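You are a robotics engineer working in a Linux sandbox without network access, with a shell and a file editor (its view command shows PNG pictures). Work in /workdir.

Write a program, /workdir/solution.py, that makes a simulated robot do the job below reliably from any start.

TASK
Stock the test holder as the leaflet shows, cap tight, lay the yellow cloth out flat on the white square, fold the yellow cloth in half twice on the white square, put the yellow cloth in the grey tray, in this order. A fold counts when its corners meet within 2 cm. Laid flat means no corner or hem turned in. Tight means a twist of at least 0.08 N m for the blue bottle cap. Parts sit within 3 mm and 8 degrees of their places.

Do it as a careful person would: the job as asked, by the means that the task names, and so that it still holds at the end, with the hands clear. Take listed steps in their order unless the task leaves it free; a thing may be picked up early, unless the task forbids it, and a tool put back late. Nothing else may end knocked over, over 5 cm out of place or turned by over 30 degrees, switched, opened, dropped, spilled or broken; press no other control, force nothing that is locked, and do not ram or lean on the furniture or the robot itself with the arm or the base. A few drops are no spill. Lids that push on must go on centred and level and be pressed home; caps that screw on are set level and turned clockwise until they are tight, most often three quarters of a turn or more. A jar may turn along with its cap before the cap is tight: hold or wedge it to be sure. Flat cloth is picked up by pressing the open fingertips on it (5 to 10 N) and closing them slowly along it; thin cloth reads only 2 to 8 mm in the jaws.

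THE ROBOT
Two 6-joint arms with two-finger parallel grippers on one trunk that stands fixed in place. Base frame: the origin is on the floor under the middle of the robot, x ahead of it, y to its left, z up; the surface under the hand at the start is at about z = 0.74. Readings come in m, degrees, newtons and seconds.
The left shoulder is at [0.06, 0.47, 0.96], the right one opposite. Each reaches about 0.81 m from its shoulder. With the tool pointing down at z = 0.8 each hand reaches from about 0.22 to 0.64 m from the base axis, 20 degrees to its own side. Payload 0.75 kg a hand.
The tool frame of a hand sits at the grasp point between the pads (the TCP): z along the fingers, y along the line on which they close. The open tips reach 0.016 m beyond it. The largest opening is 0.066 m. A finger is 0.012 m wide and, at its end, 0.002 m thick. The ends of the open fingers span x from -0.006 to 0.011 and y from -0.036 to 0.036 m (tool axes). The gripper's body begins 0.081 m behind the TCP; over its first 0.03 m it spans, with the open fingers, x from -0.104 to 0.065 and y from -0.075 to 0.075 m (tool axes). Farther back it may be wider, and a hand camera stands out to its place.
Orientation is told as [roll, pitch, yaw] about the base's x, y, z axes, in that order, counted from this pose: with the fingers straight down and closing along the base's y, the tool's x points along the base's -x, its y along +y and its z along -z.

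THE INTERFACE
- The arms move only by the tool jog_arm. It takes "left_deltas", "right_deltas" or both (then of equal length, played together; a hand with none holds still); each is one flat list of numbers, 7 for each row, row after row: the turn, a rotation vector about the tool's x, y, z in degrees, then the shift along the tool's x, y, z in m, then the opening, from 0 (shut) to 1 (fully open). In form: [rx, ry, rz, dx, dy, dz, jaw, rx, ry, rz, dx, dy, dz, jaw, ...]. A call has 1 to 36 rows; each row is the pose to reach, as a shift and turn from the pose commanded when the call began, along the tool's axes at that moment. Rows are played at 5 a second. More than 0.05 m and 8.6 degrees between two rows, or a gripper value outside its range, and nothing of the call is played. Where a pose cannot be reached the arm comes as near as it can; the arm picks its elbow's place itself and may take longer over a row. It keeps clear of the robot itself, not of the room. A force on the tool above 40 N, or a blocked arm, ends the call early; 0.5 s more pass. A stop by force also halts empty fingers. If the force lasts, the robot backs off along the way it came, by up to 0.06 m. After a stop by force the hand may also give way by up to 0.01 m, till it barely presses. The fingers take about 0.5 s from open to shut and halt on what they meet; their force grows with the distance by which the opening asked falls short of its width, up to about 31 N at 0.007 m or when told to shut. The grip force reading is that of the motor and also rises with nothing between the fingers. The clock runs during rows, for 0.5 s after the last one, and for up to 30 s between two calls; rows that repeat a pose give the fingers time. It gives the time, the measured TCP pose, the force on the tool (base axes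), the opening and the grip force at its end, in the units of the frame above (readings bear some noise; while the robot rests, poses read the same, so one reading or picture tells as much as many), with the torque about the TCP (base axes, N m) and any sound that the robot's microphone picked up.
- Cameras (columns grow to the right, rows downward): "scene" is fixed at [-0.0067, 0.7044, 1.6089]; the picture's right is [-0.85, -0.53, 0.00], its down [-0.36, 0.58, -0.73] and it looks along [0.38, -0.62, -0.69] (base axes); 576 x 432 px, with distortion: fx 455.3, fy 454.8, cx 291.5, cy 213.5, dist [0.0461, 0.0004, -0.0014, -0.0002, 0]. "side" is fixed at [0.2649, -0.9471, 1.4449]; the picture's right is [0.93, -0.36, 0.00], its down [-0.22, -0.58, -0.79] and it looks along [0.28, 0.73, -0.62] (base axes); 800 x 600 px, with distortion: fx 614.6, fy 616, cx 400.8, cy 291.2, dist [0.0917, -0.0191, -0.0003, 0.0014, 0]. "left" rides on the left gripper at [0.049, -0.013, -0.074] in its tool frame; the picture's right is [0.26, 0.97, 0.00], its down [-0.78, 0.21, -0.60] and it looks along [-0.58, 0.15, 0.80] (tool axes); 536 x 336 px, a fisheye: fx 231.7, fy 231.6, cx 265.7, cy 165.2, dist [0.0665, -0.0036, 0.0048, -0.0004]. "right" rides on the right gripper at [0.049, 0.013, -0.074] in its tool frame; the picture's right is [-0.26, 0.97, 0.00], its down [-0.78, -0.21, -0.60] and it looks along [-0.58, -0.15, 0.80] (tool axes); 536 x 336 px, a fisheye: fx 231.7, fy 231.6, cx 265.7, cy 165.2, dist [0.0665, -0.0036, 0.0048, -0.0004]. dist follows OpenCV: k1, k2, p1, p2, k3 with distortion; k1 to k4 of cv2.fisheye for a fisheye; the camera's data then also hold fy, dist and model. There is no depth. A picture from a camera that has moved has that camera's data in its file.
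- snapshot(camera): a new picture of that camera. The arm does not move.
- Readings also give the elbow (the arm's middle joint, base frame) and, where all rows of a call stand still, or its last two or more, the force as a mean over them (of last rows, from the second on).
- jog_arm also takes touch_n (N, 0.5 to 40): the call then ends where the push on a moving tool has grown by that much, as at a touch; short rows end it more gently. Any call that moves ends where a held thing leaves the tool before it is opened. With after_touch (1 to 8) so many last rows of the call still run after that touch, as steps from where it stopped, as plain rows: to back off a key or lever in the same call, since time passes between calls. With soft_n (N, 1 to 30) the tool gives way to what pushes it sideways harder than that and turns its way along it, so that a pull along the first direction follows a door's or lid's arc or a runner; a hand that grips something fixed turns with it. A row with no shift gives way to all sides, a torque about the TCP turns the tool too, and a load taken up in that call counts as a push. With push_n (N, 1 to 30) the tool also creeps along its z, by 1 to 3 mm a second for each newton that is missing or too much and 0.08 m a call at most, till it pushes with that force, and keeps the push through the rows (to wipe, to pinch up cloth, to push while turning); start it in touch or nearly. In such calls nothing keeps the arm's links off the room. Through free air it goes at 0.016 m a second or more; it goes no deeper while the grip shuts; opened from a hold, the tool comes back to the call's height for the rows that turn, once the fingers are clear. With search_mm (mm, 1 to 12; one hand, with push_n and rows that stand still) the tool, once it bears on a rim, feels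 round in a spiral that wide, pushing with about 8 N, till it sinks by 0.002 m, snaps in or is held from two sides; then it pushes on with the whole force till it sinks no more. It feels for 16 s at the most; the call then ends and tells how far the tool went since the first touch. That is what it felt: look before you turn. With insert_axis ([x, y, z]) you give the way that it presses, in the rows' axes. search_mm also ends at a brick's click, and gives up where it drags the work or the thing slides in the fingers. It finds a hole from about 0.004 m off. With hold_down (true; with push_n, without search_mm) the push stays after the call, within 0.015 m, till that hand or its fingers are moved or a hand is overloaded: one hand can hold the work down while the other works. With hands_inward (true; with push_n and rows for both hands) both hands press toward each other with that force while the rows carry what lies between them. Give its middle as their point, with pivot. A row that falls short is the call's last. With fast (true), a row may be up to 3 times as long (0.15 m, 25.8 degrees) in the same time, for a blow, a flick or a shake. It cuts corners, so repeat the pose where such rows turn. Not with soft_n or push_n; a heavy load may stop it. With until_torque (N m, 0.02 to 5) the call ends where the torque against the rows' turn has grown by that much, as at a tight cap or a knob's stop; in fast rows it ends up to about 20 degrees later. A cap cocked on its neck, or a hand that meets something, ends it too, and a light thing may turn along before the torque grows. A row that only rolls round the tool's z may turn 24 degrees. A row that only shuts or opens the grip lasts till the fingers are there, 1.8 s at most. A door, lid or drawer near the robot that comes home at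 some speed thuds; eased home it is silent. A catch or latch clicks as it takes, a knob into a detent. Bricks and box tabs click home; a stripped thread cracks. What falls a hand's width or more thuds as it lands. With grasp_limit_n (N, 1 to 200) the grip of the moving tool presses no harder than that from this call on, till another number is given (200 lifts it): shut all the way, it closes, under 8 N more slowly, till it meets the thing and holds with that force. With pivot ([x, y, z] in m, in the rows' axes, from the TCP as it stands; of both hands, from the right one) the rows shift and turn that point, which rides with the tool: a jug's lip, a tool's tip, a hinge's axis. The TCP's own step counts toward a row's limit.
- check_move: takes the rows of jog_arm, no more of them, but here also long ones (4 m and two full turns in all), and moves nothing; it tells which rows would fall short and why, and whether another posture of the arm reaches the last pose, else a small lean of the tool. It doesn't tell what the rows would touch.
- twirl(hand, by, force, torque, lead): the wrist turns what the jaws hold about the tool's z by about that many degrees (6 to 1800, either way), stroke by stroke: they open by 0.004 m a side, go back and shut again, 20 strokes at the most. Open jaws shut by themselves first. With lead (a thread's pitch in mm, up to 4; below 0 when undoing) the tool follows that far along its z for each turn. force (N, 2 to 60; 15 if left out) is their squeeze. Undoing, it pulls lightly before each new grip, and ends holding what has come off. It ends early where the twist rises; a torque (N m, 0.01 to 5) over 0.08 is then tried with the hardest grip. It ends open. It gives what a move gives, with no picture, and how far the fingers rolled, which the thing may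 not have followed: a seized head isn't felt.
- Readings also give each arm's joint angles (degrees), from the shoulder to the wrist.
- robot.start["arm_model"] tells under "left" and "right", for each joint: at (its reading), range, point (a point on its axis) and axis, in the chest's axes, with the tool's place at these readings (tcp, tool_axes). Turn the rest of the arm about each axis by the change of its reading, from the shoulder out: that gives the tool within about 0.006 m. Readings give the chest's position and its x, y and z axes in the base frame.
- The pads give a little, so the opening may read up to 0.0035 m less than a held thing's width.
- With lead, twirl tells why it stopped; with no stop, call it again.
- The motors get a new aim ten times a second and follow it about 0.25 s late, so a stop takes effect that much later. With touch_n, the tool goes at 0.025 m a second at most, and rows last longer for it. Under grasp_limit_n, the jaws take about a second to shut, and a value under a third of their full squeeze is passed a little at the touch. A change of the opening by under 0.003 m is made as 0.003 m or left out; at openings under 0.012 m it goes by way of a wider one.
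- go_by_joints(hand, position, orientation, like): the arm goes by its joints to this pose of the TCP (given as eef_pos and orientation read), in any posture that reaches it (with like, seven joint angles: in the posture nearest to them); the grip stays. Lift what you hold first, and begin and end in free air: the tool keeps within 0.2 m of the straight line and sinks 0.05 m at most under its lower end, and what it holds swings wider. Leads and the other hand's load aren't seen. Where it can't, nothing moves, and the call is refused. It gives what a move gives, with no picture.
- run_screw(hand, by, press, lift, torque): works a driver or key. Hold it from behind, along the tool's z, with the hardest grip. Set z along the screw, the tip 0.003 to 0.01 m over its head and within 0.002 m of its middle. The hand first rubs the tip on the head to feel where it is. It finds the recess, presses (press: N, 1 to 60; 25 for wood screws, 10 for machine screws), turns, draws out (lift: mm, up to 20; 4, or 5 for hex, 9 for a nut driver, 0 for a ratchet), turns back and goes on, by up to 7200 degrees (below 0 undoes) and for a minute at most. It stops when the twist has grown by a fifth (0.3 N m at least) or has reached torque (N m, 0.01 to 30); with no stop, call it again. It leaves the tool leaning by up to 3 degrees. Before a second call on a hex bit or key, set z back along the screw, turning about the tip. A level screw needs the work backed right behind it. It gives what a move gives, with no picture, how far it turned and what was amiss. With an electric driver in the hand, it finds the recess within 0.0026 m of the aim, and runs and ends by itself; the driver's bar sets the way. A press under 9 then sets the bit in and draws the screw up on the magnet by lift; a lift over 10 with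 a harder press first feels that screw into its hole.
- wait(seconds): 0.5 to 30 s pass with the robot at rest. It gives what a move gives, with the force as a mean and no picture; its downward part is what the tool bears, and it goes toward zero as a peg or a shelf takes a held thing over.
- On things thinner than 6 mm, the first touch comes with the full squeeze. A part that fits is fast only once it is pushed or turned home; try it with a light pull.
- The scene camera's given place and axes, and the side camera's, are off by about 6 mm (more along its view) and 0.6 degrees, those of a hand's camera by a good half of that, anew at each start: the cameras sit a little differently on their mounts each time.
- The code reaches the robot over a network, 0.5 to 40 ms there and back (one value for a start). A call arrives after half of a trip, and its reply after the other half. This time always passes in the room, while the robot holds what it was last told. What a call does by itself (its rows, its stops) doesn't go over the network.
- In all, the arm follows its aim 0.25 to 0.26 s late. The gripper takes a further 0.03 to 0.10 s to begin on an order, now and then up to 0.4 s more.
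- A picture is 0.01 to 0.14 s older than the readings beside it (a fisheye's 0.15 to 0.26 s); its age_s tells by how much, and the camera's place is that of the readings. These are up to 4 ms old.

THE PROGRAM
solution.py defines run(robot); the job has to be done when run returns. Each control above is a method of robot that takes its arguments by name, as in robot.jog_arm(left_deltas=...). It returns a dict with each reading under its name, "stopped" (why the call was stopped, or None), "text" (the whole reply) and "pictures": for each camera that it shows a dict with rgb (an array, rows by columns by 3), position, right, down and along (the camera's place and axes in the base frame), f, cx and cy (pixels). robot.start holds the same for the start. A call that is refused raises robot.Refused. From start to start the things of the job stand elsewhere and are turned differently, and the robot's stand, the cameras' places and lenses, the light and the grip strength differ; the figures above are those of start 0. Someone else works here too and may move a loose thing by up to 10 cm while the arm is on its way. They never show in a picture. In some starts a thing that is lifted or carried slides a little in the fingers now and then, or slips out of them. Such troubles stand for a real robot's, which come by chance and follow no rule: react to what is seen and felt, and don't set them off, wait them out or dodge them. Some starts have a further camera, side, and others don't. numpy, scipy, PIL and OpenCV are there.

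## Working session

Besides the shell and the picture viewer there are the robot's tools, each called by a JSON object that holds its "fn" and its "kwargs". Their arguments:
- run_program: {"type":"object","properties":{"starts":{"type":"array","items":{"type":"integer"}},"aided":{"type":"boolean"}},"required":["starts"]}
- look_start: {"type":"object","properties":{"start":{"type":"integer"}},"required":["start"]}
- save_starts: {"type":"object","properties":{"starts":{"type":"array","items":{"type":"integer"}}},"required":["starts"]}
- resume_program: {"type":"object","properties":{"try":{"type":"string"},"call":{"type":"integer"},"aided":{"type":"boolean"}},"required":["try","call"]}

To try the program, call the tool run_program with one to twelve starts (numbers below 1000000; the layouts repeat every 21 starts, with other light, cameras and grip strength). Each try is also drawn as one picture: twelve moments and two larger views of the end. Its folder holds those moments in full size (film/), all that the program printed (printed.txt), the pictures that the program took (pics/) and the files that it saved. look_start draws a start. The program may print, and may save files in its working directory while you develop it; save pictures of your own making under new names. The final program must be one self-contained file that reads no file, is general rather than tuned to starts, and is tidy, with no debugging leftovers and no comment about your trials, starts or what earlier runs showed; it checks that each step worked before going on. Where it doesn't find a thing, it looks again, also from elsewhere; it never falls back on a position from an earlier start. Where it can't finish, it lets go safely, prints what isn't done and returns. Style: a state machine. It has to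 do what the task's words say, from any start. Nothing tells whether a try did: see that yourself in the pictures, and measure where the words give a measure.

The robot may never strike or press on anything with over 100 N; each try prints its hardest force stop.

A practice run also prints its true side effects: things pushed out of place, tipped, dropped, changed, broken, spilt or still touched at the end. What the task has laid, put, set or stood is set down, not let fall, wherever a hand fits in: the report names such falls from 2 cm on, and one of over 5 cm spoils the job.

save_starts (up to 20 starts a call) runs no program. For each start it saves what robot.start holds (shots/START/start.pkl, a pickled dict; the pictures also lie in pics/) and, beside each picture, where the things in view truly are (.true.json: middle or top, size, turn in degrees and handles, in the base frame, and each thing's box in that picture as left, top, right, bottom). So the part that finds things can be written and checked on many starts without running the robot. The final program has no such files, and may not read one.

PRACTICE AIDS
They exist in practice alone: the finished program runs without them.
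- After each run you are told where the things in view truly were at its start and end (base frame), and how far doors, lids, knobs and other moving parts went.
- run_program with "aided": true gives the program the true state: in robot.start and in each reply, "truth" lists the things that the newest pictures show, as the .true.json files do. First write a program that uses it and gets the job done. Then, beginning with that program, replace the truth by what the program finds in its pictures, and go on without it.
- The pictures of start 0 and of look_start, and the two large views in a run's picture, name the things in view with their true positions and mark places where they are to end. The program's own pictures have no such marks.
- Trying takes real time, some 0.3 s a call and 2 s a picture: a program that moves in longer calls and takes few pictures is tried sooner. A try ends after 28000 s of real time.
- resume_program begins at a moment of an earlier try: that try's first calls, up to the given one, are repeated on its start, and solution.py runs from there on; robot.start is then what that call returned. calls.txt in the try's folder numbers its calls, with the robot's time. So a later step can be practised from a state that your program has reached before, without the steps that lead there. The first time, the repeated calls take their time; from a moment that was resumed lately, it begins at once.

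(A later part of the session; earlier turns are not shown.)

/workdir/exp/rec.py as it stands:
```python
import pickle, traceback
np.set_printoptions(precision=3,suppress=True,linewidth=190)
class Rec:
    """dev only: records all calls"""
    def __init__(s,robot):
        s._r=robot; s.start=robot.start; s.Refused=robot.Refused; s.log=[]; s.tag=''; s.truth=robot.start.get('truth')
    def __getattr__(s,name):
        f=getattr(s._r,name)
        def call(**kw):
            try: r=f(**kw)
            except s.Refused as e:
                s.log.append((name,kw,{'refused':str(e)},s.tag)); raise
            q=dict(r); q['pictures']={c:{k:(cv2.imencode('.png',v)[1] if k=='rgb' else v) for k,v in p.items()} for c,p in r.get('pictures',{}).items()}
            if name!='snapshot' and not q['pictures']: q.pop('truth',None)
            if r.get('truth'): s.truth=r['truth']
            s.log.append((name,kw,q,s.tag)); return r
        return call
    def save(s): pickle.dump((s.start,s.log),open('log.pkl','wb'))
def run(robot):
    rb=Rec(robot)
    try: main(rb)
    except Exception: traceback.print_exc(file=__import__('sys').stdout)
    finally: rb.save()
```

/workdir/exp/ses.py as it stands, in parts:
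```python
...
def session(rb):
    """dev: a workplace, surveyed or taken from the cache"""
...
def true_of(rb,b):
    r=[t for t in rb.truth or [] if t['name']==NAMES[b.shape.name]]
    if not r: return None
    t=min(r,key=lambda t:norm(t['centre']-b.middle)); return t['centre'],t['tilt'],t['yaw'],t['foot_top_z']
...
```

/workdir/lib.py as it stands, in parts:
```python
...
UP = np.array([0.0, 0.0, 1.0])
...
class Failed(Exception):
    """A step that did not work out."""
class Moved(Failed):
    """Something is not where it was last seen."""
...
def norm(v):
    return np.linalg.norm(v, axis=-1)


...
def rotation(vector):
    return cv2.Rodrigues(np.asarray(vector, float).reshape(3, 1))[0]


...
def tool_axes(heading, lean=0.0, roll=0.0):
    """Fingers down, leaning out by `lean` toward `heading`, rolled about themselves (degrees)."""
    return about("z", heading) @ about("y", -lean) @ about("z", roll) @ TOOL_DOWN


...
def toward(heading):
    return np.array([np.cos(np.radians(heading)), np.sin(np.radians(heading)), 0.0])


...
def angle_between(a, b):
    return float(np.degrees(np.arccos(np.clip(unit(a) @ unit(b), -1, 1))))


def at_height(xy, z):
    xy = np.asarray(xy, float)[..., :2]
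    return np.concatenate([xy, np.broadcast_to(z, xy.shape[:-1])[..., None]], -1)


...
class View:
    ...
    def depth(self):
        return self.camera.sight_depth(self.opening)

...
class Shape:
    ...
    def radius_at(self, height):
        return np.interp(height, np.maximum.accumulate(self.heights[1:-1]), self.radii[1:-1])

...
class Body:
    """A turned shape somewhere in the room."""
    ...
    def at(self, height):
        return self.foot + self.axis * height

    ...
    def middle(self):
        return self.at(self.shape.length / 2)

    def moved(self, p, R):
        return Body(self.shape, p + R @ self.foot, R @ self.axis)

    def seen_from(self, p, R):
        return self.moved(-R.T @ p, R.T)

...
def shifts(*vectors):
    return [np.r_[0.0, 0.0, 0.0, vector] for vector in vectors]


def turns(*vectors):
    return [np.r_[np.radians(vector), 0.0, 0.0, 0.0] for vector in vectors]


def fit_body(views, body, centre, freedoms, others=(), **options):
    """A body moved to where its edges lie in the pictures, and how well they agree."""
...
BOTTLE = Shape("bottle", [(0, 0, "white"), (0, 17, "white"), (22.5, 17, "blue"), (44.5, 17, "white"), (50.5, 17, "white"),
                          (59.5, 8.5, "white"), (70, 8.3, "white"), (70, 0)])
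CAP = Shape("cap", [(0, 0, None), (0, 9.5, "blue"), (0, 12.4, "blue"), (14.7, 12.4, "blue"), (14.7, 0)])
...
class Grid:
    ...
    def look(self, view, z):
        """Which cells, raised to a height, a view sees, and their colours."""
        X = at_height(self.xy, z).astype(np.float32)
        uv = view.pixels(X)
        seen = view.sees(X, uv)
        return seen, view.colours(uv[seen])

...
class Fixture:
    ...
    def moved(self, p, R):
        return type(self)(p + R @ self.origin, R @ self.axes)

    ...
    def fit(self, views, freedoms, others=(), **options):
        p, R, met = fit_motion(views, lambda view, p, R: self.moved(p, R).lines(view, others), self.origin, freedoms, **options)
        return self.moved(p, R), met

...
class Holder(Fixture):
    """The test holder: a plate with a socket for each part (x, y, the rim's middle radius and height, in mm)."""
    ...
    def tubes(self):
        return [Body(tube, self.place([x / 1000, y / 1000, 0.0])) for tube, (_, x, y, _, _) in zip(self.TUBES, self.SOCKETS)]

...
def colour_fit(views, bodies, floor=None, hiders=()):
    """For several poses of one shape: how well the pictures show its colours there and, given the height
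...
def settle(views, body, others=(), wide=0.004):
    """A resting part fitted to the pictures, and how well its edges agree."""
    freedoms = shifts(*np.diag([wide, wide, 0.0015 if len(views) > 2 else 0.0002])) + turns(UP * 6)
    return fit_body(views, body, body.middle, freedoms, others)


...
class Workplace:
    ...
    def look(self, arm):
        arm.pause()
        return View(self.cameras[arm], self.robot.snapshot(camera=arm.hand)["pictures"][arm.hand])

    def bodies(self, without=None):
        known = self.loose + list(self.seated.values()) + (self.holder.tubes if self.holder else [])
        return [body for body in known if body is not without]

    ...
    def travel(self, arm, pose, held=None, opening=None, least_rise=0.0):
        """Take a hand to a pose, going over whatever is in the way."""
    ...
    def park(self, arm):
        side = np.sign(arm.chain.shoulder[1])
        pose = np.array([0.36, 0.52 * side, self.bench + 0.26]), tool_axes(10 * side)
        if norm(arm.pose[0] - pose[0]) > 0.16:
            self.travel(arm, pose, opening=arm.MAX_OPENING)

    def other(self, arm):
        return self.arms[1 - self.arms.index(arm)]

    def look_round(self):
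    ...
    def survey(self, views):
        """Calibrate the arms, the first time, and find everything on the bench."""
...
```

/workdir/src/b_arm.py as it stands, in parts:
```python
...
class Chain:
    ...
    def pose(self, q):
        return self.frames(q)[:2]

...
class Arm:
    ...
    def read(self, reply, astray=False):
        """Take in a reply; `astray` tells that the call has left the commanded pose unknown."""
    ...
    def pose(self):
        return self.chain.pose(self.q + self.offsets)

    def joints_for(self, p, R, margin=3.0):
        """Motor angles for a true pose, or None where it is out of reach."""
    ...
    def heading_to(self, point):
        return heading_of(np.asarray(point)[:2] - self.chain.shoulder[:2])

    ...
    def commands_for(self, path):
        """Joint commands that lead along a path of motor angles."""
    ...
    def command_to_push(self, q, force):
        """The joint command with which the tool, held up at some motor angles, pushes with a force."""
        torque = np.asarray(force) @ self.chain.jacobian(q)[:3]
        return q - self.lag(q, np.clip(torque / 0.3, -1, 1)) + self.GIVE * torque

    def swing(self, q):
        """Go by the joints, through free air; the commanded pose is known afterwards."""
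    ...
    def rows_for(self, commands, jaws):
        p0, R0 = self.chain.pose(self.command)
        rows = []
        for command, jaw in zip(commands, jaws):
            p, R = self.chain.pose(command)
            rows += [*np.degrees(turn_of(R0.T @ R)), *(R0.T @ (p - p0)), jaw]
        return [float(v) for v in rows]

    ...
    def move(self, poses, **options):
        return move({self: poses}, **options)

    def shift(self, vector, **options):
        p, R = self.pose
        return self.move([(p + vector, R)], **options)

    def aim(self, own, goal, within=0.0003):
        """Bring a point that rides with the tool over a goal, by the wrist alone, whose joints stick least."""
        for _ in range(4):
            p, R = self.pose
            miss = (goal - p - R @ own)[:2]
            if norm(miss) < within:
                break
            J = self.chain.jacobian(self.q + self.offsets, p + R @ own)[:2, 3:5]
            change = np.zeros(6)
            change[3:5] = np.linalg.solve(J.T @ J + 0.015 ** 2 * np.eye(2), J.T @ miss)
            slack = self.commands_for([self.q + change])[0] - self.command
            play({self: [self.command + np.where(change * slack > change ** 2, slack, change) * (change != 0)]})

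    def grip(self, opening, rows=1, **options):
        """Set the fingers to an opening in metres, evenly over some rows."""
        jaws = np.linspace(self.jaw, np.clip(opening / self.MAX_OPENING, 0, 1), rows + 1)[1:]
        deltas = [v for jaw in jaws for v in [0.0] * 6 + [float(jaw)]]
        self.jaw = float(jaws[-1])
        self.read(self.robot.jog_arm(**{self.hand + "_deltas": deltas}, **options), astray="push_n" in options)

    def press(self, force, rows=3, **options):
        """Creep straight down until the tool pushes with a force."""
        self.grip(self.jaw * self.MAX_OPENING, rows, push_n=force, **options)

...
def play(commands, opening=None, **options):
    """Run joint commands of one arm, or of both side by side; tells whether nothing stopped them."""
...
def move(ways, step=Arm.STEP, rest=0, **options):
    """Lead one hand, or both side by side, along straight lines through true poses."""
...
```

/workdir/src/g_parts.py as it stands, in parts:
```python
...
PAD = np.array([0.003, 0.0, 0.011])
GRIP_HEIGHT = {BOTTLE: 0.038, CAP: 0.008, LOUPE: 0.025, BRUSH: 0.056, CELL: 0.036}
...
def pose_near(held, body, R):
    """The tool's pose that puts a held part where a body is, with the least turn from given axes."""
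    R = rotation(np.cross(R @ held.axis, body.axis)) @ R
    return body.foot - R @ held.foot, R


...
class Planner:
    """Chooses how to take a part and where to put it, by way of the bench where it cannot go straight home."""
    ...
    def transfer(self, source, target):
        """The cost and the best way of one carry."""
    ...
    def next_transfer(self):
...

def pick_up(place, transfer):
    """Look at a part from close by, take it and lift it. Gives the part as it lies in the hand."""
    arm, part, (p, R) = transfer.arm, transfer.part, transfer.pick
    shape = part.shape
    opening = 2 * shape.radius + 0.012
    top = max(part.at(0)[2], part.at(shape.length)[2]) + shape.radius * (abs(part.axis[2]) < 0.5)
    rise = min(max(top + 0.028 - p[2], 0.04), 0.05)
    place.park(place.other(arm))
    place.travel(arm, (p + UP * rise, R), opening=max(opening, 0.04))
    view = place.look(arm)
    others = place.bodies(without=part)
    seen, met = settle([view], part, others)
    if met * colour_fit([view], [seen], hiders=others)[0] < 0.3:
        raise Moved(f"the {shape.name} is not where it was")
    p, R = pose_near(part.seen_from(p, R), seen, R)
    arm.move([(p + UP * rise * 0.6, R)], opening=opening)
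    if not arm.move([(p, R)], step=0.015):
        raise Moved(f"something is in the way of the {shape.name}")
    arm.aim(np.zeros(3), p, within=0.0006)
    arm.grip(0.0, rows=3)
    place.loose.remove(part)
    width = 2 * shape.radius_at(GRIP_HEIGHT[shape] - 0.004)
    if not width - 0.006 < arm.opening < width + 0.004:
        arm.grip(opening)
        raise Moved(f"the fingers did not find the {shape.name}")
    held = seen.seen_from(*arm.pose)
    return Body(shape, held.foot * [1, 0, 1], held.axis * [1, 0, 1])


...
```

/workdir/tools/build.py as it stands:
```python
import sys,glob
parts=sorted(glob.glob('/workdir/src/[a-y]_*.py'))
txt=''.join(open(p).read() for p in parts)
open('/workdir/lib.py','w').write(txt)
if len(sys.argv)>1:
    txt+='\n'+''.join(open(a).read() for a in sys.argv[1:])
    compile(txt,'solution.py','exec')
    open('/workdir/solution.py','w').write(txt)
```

```bash
cd /workdir && python3 - <<'E'
p='src/b_arm.py'; s=open(p).read()
s=s.replace('''    def aim(self, own, goal, within=0.0003):
        """Bring a point that rides with the tool over a goal, by the wrist alone, whose joints stick least."""
        for _ in range(4):''','''    def bear(self, q, force):
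        """Push with a force on what holds the tool up at some motor angles; without force, come to rest there."""
        return play({self: [self.command_to_push(q, force)]})

    def roll(self, degrees):
        """Turn the last joint alone, clockwise as seen from the wrist. Gives the twist that it then reads."""
        count = int(np.ceil(abs(degrees) / 20))
        commands = [self.command + np.eye(6)[5] * np.radians(degrees) * (k + 1) / count for k in range(count)]
        reply = self.robot.jog_arm(**{self.hand + "_deltas": self.rows_for(commands, [self.jaw] * count)})
        self.command = commands[-1]
        self.read(reply)
        return -np.array(reply[self.hand + "_torque"]) @ self.pose[1][:, 2]

    def aim(self, own, goal, within=0.0004):
        """Bring a point that rides with the tool over a goal, by the wrist alone, whose joints stick least."""
        for _ in range(3):''')
open(p,'w').write(s)

p='src/g_parts.py'; s=open(p).read()
i=s.index('def pick_up(')
s=s[:i].rstrip('\n')+'\n'
open(p,'w').write(s)
open('src/h_stock.py','w').write('''

class Carry:
    """Carries out a transfer."""

    def __init__(self, place, transfer):
        self.place, self.transfer, self.arm, self.shape = place, transfer, transfer.arm, transfer.part.shape
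        self.held = None

    def pick_up(self):
        """Look at the part from close by and take it."""
        place, arm, part, shape, (p, R) = self.place, self.arm, self.transfer.part, self.shape, self.transfer.pick
        opening = 2 * shape.radius + 0.012
        top = max(part.at(0)[2], part.at(shape.length)[2]) + shape.radius * (abs(part.axis[2]) < 0.5)
        rise = min(max(top + 0.028 - p[2], 0.04), 0.05)
        place.park(place.other(arm))
        place.travel(arm, (p + UP * rise, R), opening=max(opening, 0.04))
        view, others = place.look(arm), place.bodies(without=part)
        seen, met = settle([view], part, others)
        if met * colour_fit([view], [seen], hiders=others)[0] < 0.2:
            raise Moved(f"the {shape.name} is not where it was")
        p, R = pose_near(part.seen_from(p, R), seen, R)
        arm.move([(p + UP * rise * 0.6, R)], opening=opening)
        if not arm.move([(p, R)], step=0.015, touch_n=18) or arm.pose[0][2] > p[2] + 0.006:
            raise Moved(f"something is in the way of the {shape.name}")
        arm.aim(np.zeros(3), p, within=0.0007)
        arm.grip(0.0, rows=3)
        place.loose.remove(part)
        if not self.grips:
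            arm.grip(opening)
            raise Moved(f"the fingers did not find the {shape.name}")
        held = seen.seen_from(*arm.pose)
        self.held = Body(shape, held.foot * [1, 0, 1], held.axis * [1, 0, 1])

    @property
    def grips(self):
        width = 2 * self.shape.radius_at(GRIP_HEIGHT[self.shape] - 0.004)
        return width - 0.007 < self.arm.opening < 2 * self.shape.radius + 0.004

    @property
    def body(self):
        return self.held.moved(*self.arm.pose)

    def check_hold(self):
        """See how the part lies in the hand, where it may have slid. Gives the view."""
        view = self.place.look(self.arm)
        if not self.grips:
            raise Moved(f"the {self.shape.name} has slipped out of the fingers")
        p, R = view.tool
        pad, tries = p + R @ PAD, []
        freedoms = shifts(R[:, 0] * 0.002, R[:, 1] * 0.0005, R[:, 2] * 0.002) + turns(R[:, 1] * 3, R[:, 0] * 1.0)
        for slide, turn in itertools.product((0.0, 0.005, 0.01, -0.005), (0, 10, -10, 20, -20)):
            swung = rotation(R[:, 1] * np.radians(turn))
            guess = self.held.moved(p, R).moved(pad - swung @ pad - UP * slide, swung)
            seen, met = fit_body([view], guess, pad, freedoms, reaches=(0.004, 0.002, 0.001, 0.0006))
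            tries.append((met * colour_fit([view], [seen])[0] * (0.85 if slide or turn else 1.0), seen))
        score, seen = max(tries, key=lambda pair: pair[0])
        note("hold", self.shape.name, round(tries[0][0], 2), round(score, 2), (seen.seen_from(p, R).foot - self.held.foot) * 1e3, angle_between(seen.axis, R @ self.held.axis))
        if score > 0.2:
            self.held = seen.seen_from(p, R)
        return view

    def over(self, point, height):
        return pose_near(self.held, Body(self.shape, point + UP * height, self.transfer.target.axis), self.transfer.place[1])

    def bring_over(self, point):
        try:
            self.place.travel(self.arm, self.over(point, 0.016), held=self.held, least_rise=0.02)
        finally:
            if not self.grips:
                raise Moved(f"the {self.shape.name} has slipped out of the fingers")
        return self.check_hold()

    def lower_to(self, height, step):
        self.arm.shift(UP * (height - self.body.foot[2]), step=step)

    def enter(self, mouth, depth):
        """Lead the part's foot into a mouth. Tells whether it went in by a depth."""
        arm = self.arm
        arm.move([self.over(mouth, 0.006)], step=0.005)
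        arm.aim(self.held.foot, mouth)
        self.lower_to(mouth[2] - depth - 0.003, 0.004)
        note("enter", (self.body.foot - mouth) * 1e3, arm.force)
        if self.body.foot[2] > mouth[2] - depth:
            arm.press(8, search_mm=4, insert_axis=(arm.pose[1].T @ -UP).tolist())
            note("searched", (self.body.foot - mouth) * 1e3, arm.force)
        return self.body.foot[2] < mouth[2] - depth

    def let_go(self):
        arm = self.arm
        arm.bear(arm.q, np.zeros(3))
        arm.grip(2 * self.shape.radius + 0.008, rows=2)
        self.held = None
        arm.shift(UP * 0.05, step=0.02)

    def set_down(self):
        """Put the part on the bench, for another grip."""
        target = self.transfer.target
        self.bring_over(target.foot)
        self.arm.move([self.over(target.foot, 0.006), self.over(target.foot, -0.002)], step=0.005)
        self.let_go()
        self.place.loose.append(target)

    def seat(self, number):
        """Put the part into its socket."""
        place = self.place
        for _ in range(3):
            tube = place.holder.tubes[number]
            view = self.bring_over(tube.at(tube.shape.length))
            holder, _ = place.holder.fit([view], shifts(*np.diag([0.002, 0.002, 0.0005])) + turns(UP * 0.3),
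                                         others=[*place.seated.values(), self.held.moved(*view.tool)], reaches=(0.003, 0.0015, 0.001))
            tube = holder.tubes[number]
            if self.enter(tube.at(tube.shape.length), 0.003):
                self.lower_to(tube.at(Holder.PLATE)[2] - 0.002, 0.008)
                note("home", (self.body.foot - tube.at(Holder.PLATE)) * 1e3, self.arm.force)
                if self.body.foot[2] < tube.at(Holder.PLATE)[2] + 0.008:
                    return self.let_go()
            self.lower_to(tube.at(tube.shape.length)[2] + 0.02, 0.01)
        raise Failed(f"the {self.shape.name} does not go into its socket")

    def set_on_bottle(self):
        """Put the cap on the bottle's neck, and keep hold of it."""
        place = self.place
        for _ in range(3):
            bottle = place.holder.seat(0)
            view = self.bring_over(bottle.at(BOTTLE.length))
            bottle, _ = fit_body([view], bottle, bottle.at(BOTTLE.length), shifts(*np.diag([0.002, 0.002, 0.0005])),
                                 others=[self.held.moved(*view.tool), place.holder.tubes[0]], reaches=(0.003, 0.0015, 0.001))
            if self.enter(bottle.at(BOTTLE.length), 0.002):
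                return
            self.lower_to(bottle.at(BOTTLE.length)[2] + 0.02, 0.01)
        raise Failed("the cap does not go onto the bottle")


class Capping:
    """Screws the cap down. The bottle would spin in its socket, so for the last turn it is tilted until it jams."""

    PITCH, THREAD = 0.003, 530
    ROLL_LIMIT, JAM_TILT = 160, 5.5

    def __init__(self, place, arm):
        self.place, self.arm, self.turned = place, arm, 0.0
        if arm.astray:
            arm.swing(arm.q)
        arm.bear(arm.q, -UP * 3)
        self.start = arm.pose[0]

    def joints(self, tilt=0.0):
        """Motor angles with the fingers on the cap, as far down as it has got, tilted sideways with the bottle."""
        arm, side = self.arm, toward(self.arm.heading_to(self.start) + 90)
        p = self.start - UP * self.PITCH * np.clip(self.turned, 0, self.THREAD) / 360
        pivot, swung = at_height(p, self.place.bench + 0.017), rotation(np.cross(UP, side) * np.radians(tilt))
        q = arm.joints_for(pivot + swung @ (p - pivot), swung @ tool_axes(arm.heading_to(p)), margin=0.0)
        if q is None:
            raise Failed("the hand cannot stand upright over the bottle")
        return np.r_[q[:5], arm.q[5]], side

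    def turn(self, degrees, wedge=0.0):
        """Turn the cap, with new grips as needed and with a sideways force. Gives the twists read on the way."""
        arm, sense, twists = self.arm, np.sign(degrees), []
        while abs(degrees) > 1:
            if self.ROLL_LIMIT - sense * np.degrees(arm.q[5]) < min(abs(degrees), 200 if wedge else 60):
                arm.grip(2 * CAP.radius + 0.01)
                arm.roll(-sense * self.ROLL_LIMIT - np.degrees(arm.q[5]))
                play({arm: arm.commands_for([self.joints()[0]])})
                arm.grip(0.0, rows=2)
            if abs(arm.opening - 2 * CAP.radius) > 0.005:
                raise Moved("the fingers have lost the cap")
            stroke = sense * min(abs(degrees), self.ROLL_LIMIT - sense * np.degrees(arm.q[5]))
            q, side = self.joints(self.JAM_TILT if wedge else 0.0)
            arm.bear(q, side * wedge - UP * 4 * (sense > 0))
            count = int(np.ceil(abs(stroke) / (25 if wedge else 80)))
            twists += [sense * arm.roll(stroke / count) for _ in range(count)]
            self.turned, degrees = self.turned + stroke, degrees - stroke
            arm.bear(self.joints()[0], np.zeros(3))
        return twists

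    def tighten(self):
        """Tells whether the twist rose well beyond that of the running thread."""
        running = np.median(self.turn(400))
        for wedge in (6, 8, 10):
            twists = self.turn(200, wedge)
            note("twist", running, np.round(twists, 2), (self.arm.pose[0] - self.start) * 1e3, self.arm.opening)
            if np.mean(twists[-5:]) - running > 0.12:
                return True
        return False
''')
E
cat > exp/e6.py <<'E'
def note(*a): print('    ',*a)
def main(rb):
    W=session(rb)
    goals=[W.holder.seat(k) for k in range(6)]
    order=[(0,goals[0]),('cap',Body(CAP,goals[0].at(0.066)))]+list(enumerate(goals))[1:]
    fails=0
    for k,goal in order:
        while k not in W.seated and fails<4:
            C=None
            try:
                c=[b for b in W.loose if b.shape is goal.shape]
                if not c: raise Moved('no '+goal.shape.name)
                part=min(c,key=lambda b:norm(b.middle-goal.foot))
                t0=time.process_time(); T=Planner(W,part,goal).next_transfer(); a=T.arm
                print(a.reply['t'],len(rb.log),goal.shape.name,a.hand,part.middle,part.axis,'direct' if T.target is goal else T.target.middle,'lean',[round(angle_between(x[1][:,2],-UP)) for x in (T.pick,T.place)],'cpu',round(time.process_time()-t0,1))
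                C=Carry(W,T); rb.tag='pick'; C.pick_up(); rb.tag='hold'
                if T.target is not goal: C.set_down(); continue
                if k=='cap':
                    C.set_on_bottle(); print('   tight',Capping(W,a).tighten()); C.let_go(); goal=Body(CAP,goals[0].at(0.0615))
                else: C.seat(k)
                rb.tag='check'; view=W.look(a); others=W.bodies(); seen,met=fit_body([view],goal,goal.middle,shifts(*np.diag([.002,.002,.002])),others)
                print('   check',(seen.foot-goal.foot)*1e3,round(met,2),colour_fit([view],[seen],hiders=others).round(2),true_of(rb,goal))
                W.seated[k]=goal
            except Failed as e:
                fails+=1; print('FAILED',repr(e),len(rb.log),[a.reply['stopped'] for a in W.arms])
                if C and C.held and C.grips: return
                rb.tag='survey'; W.survey(W.look_round()); print([(b.shape.name,b.middle.round(3).tolist(),b.axis[2].round()) for b in W.loose])
    W.park(W.arms[1]); print('DONE',len(W.seated),W.arms[1].reply['t'])
E
python3 tools/build.py exp/rec.py exp/ses.py exp/e6.py
```

```text
(no output)
```

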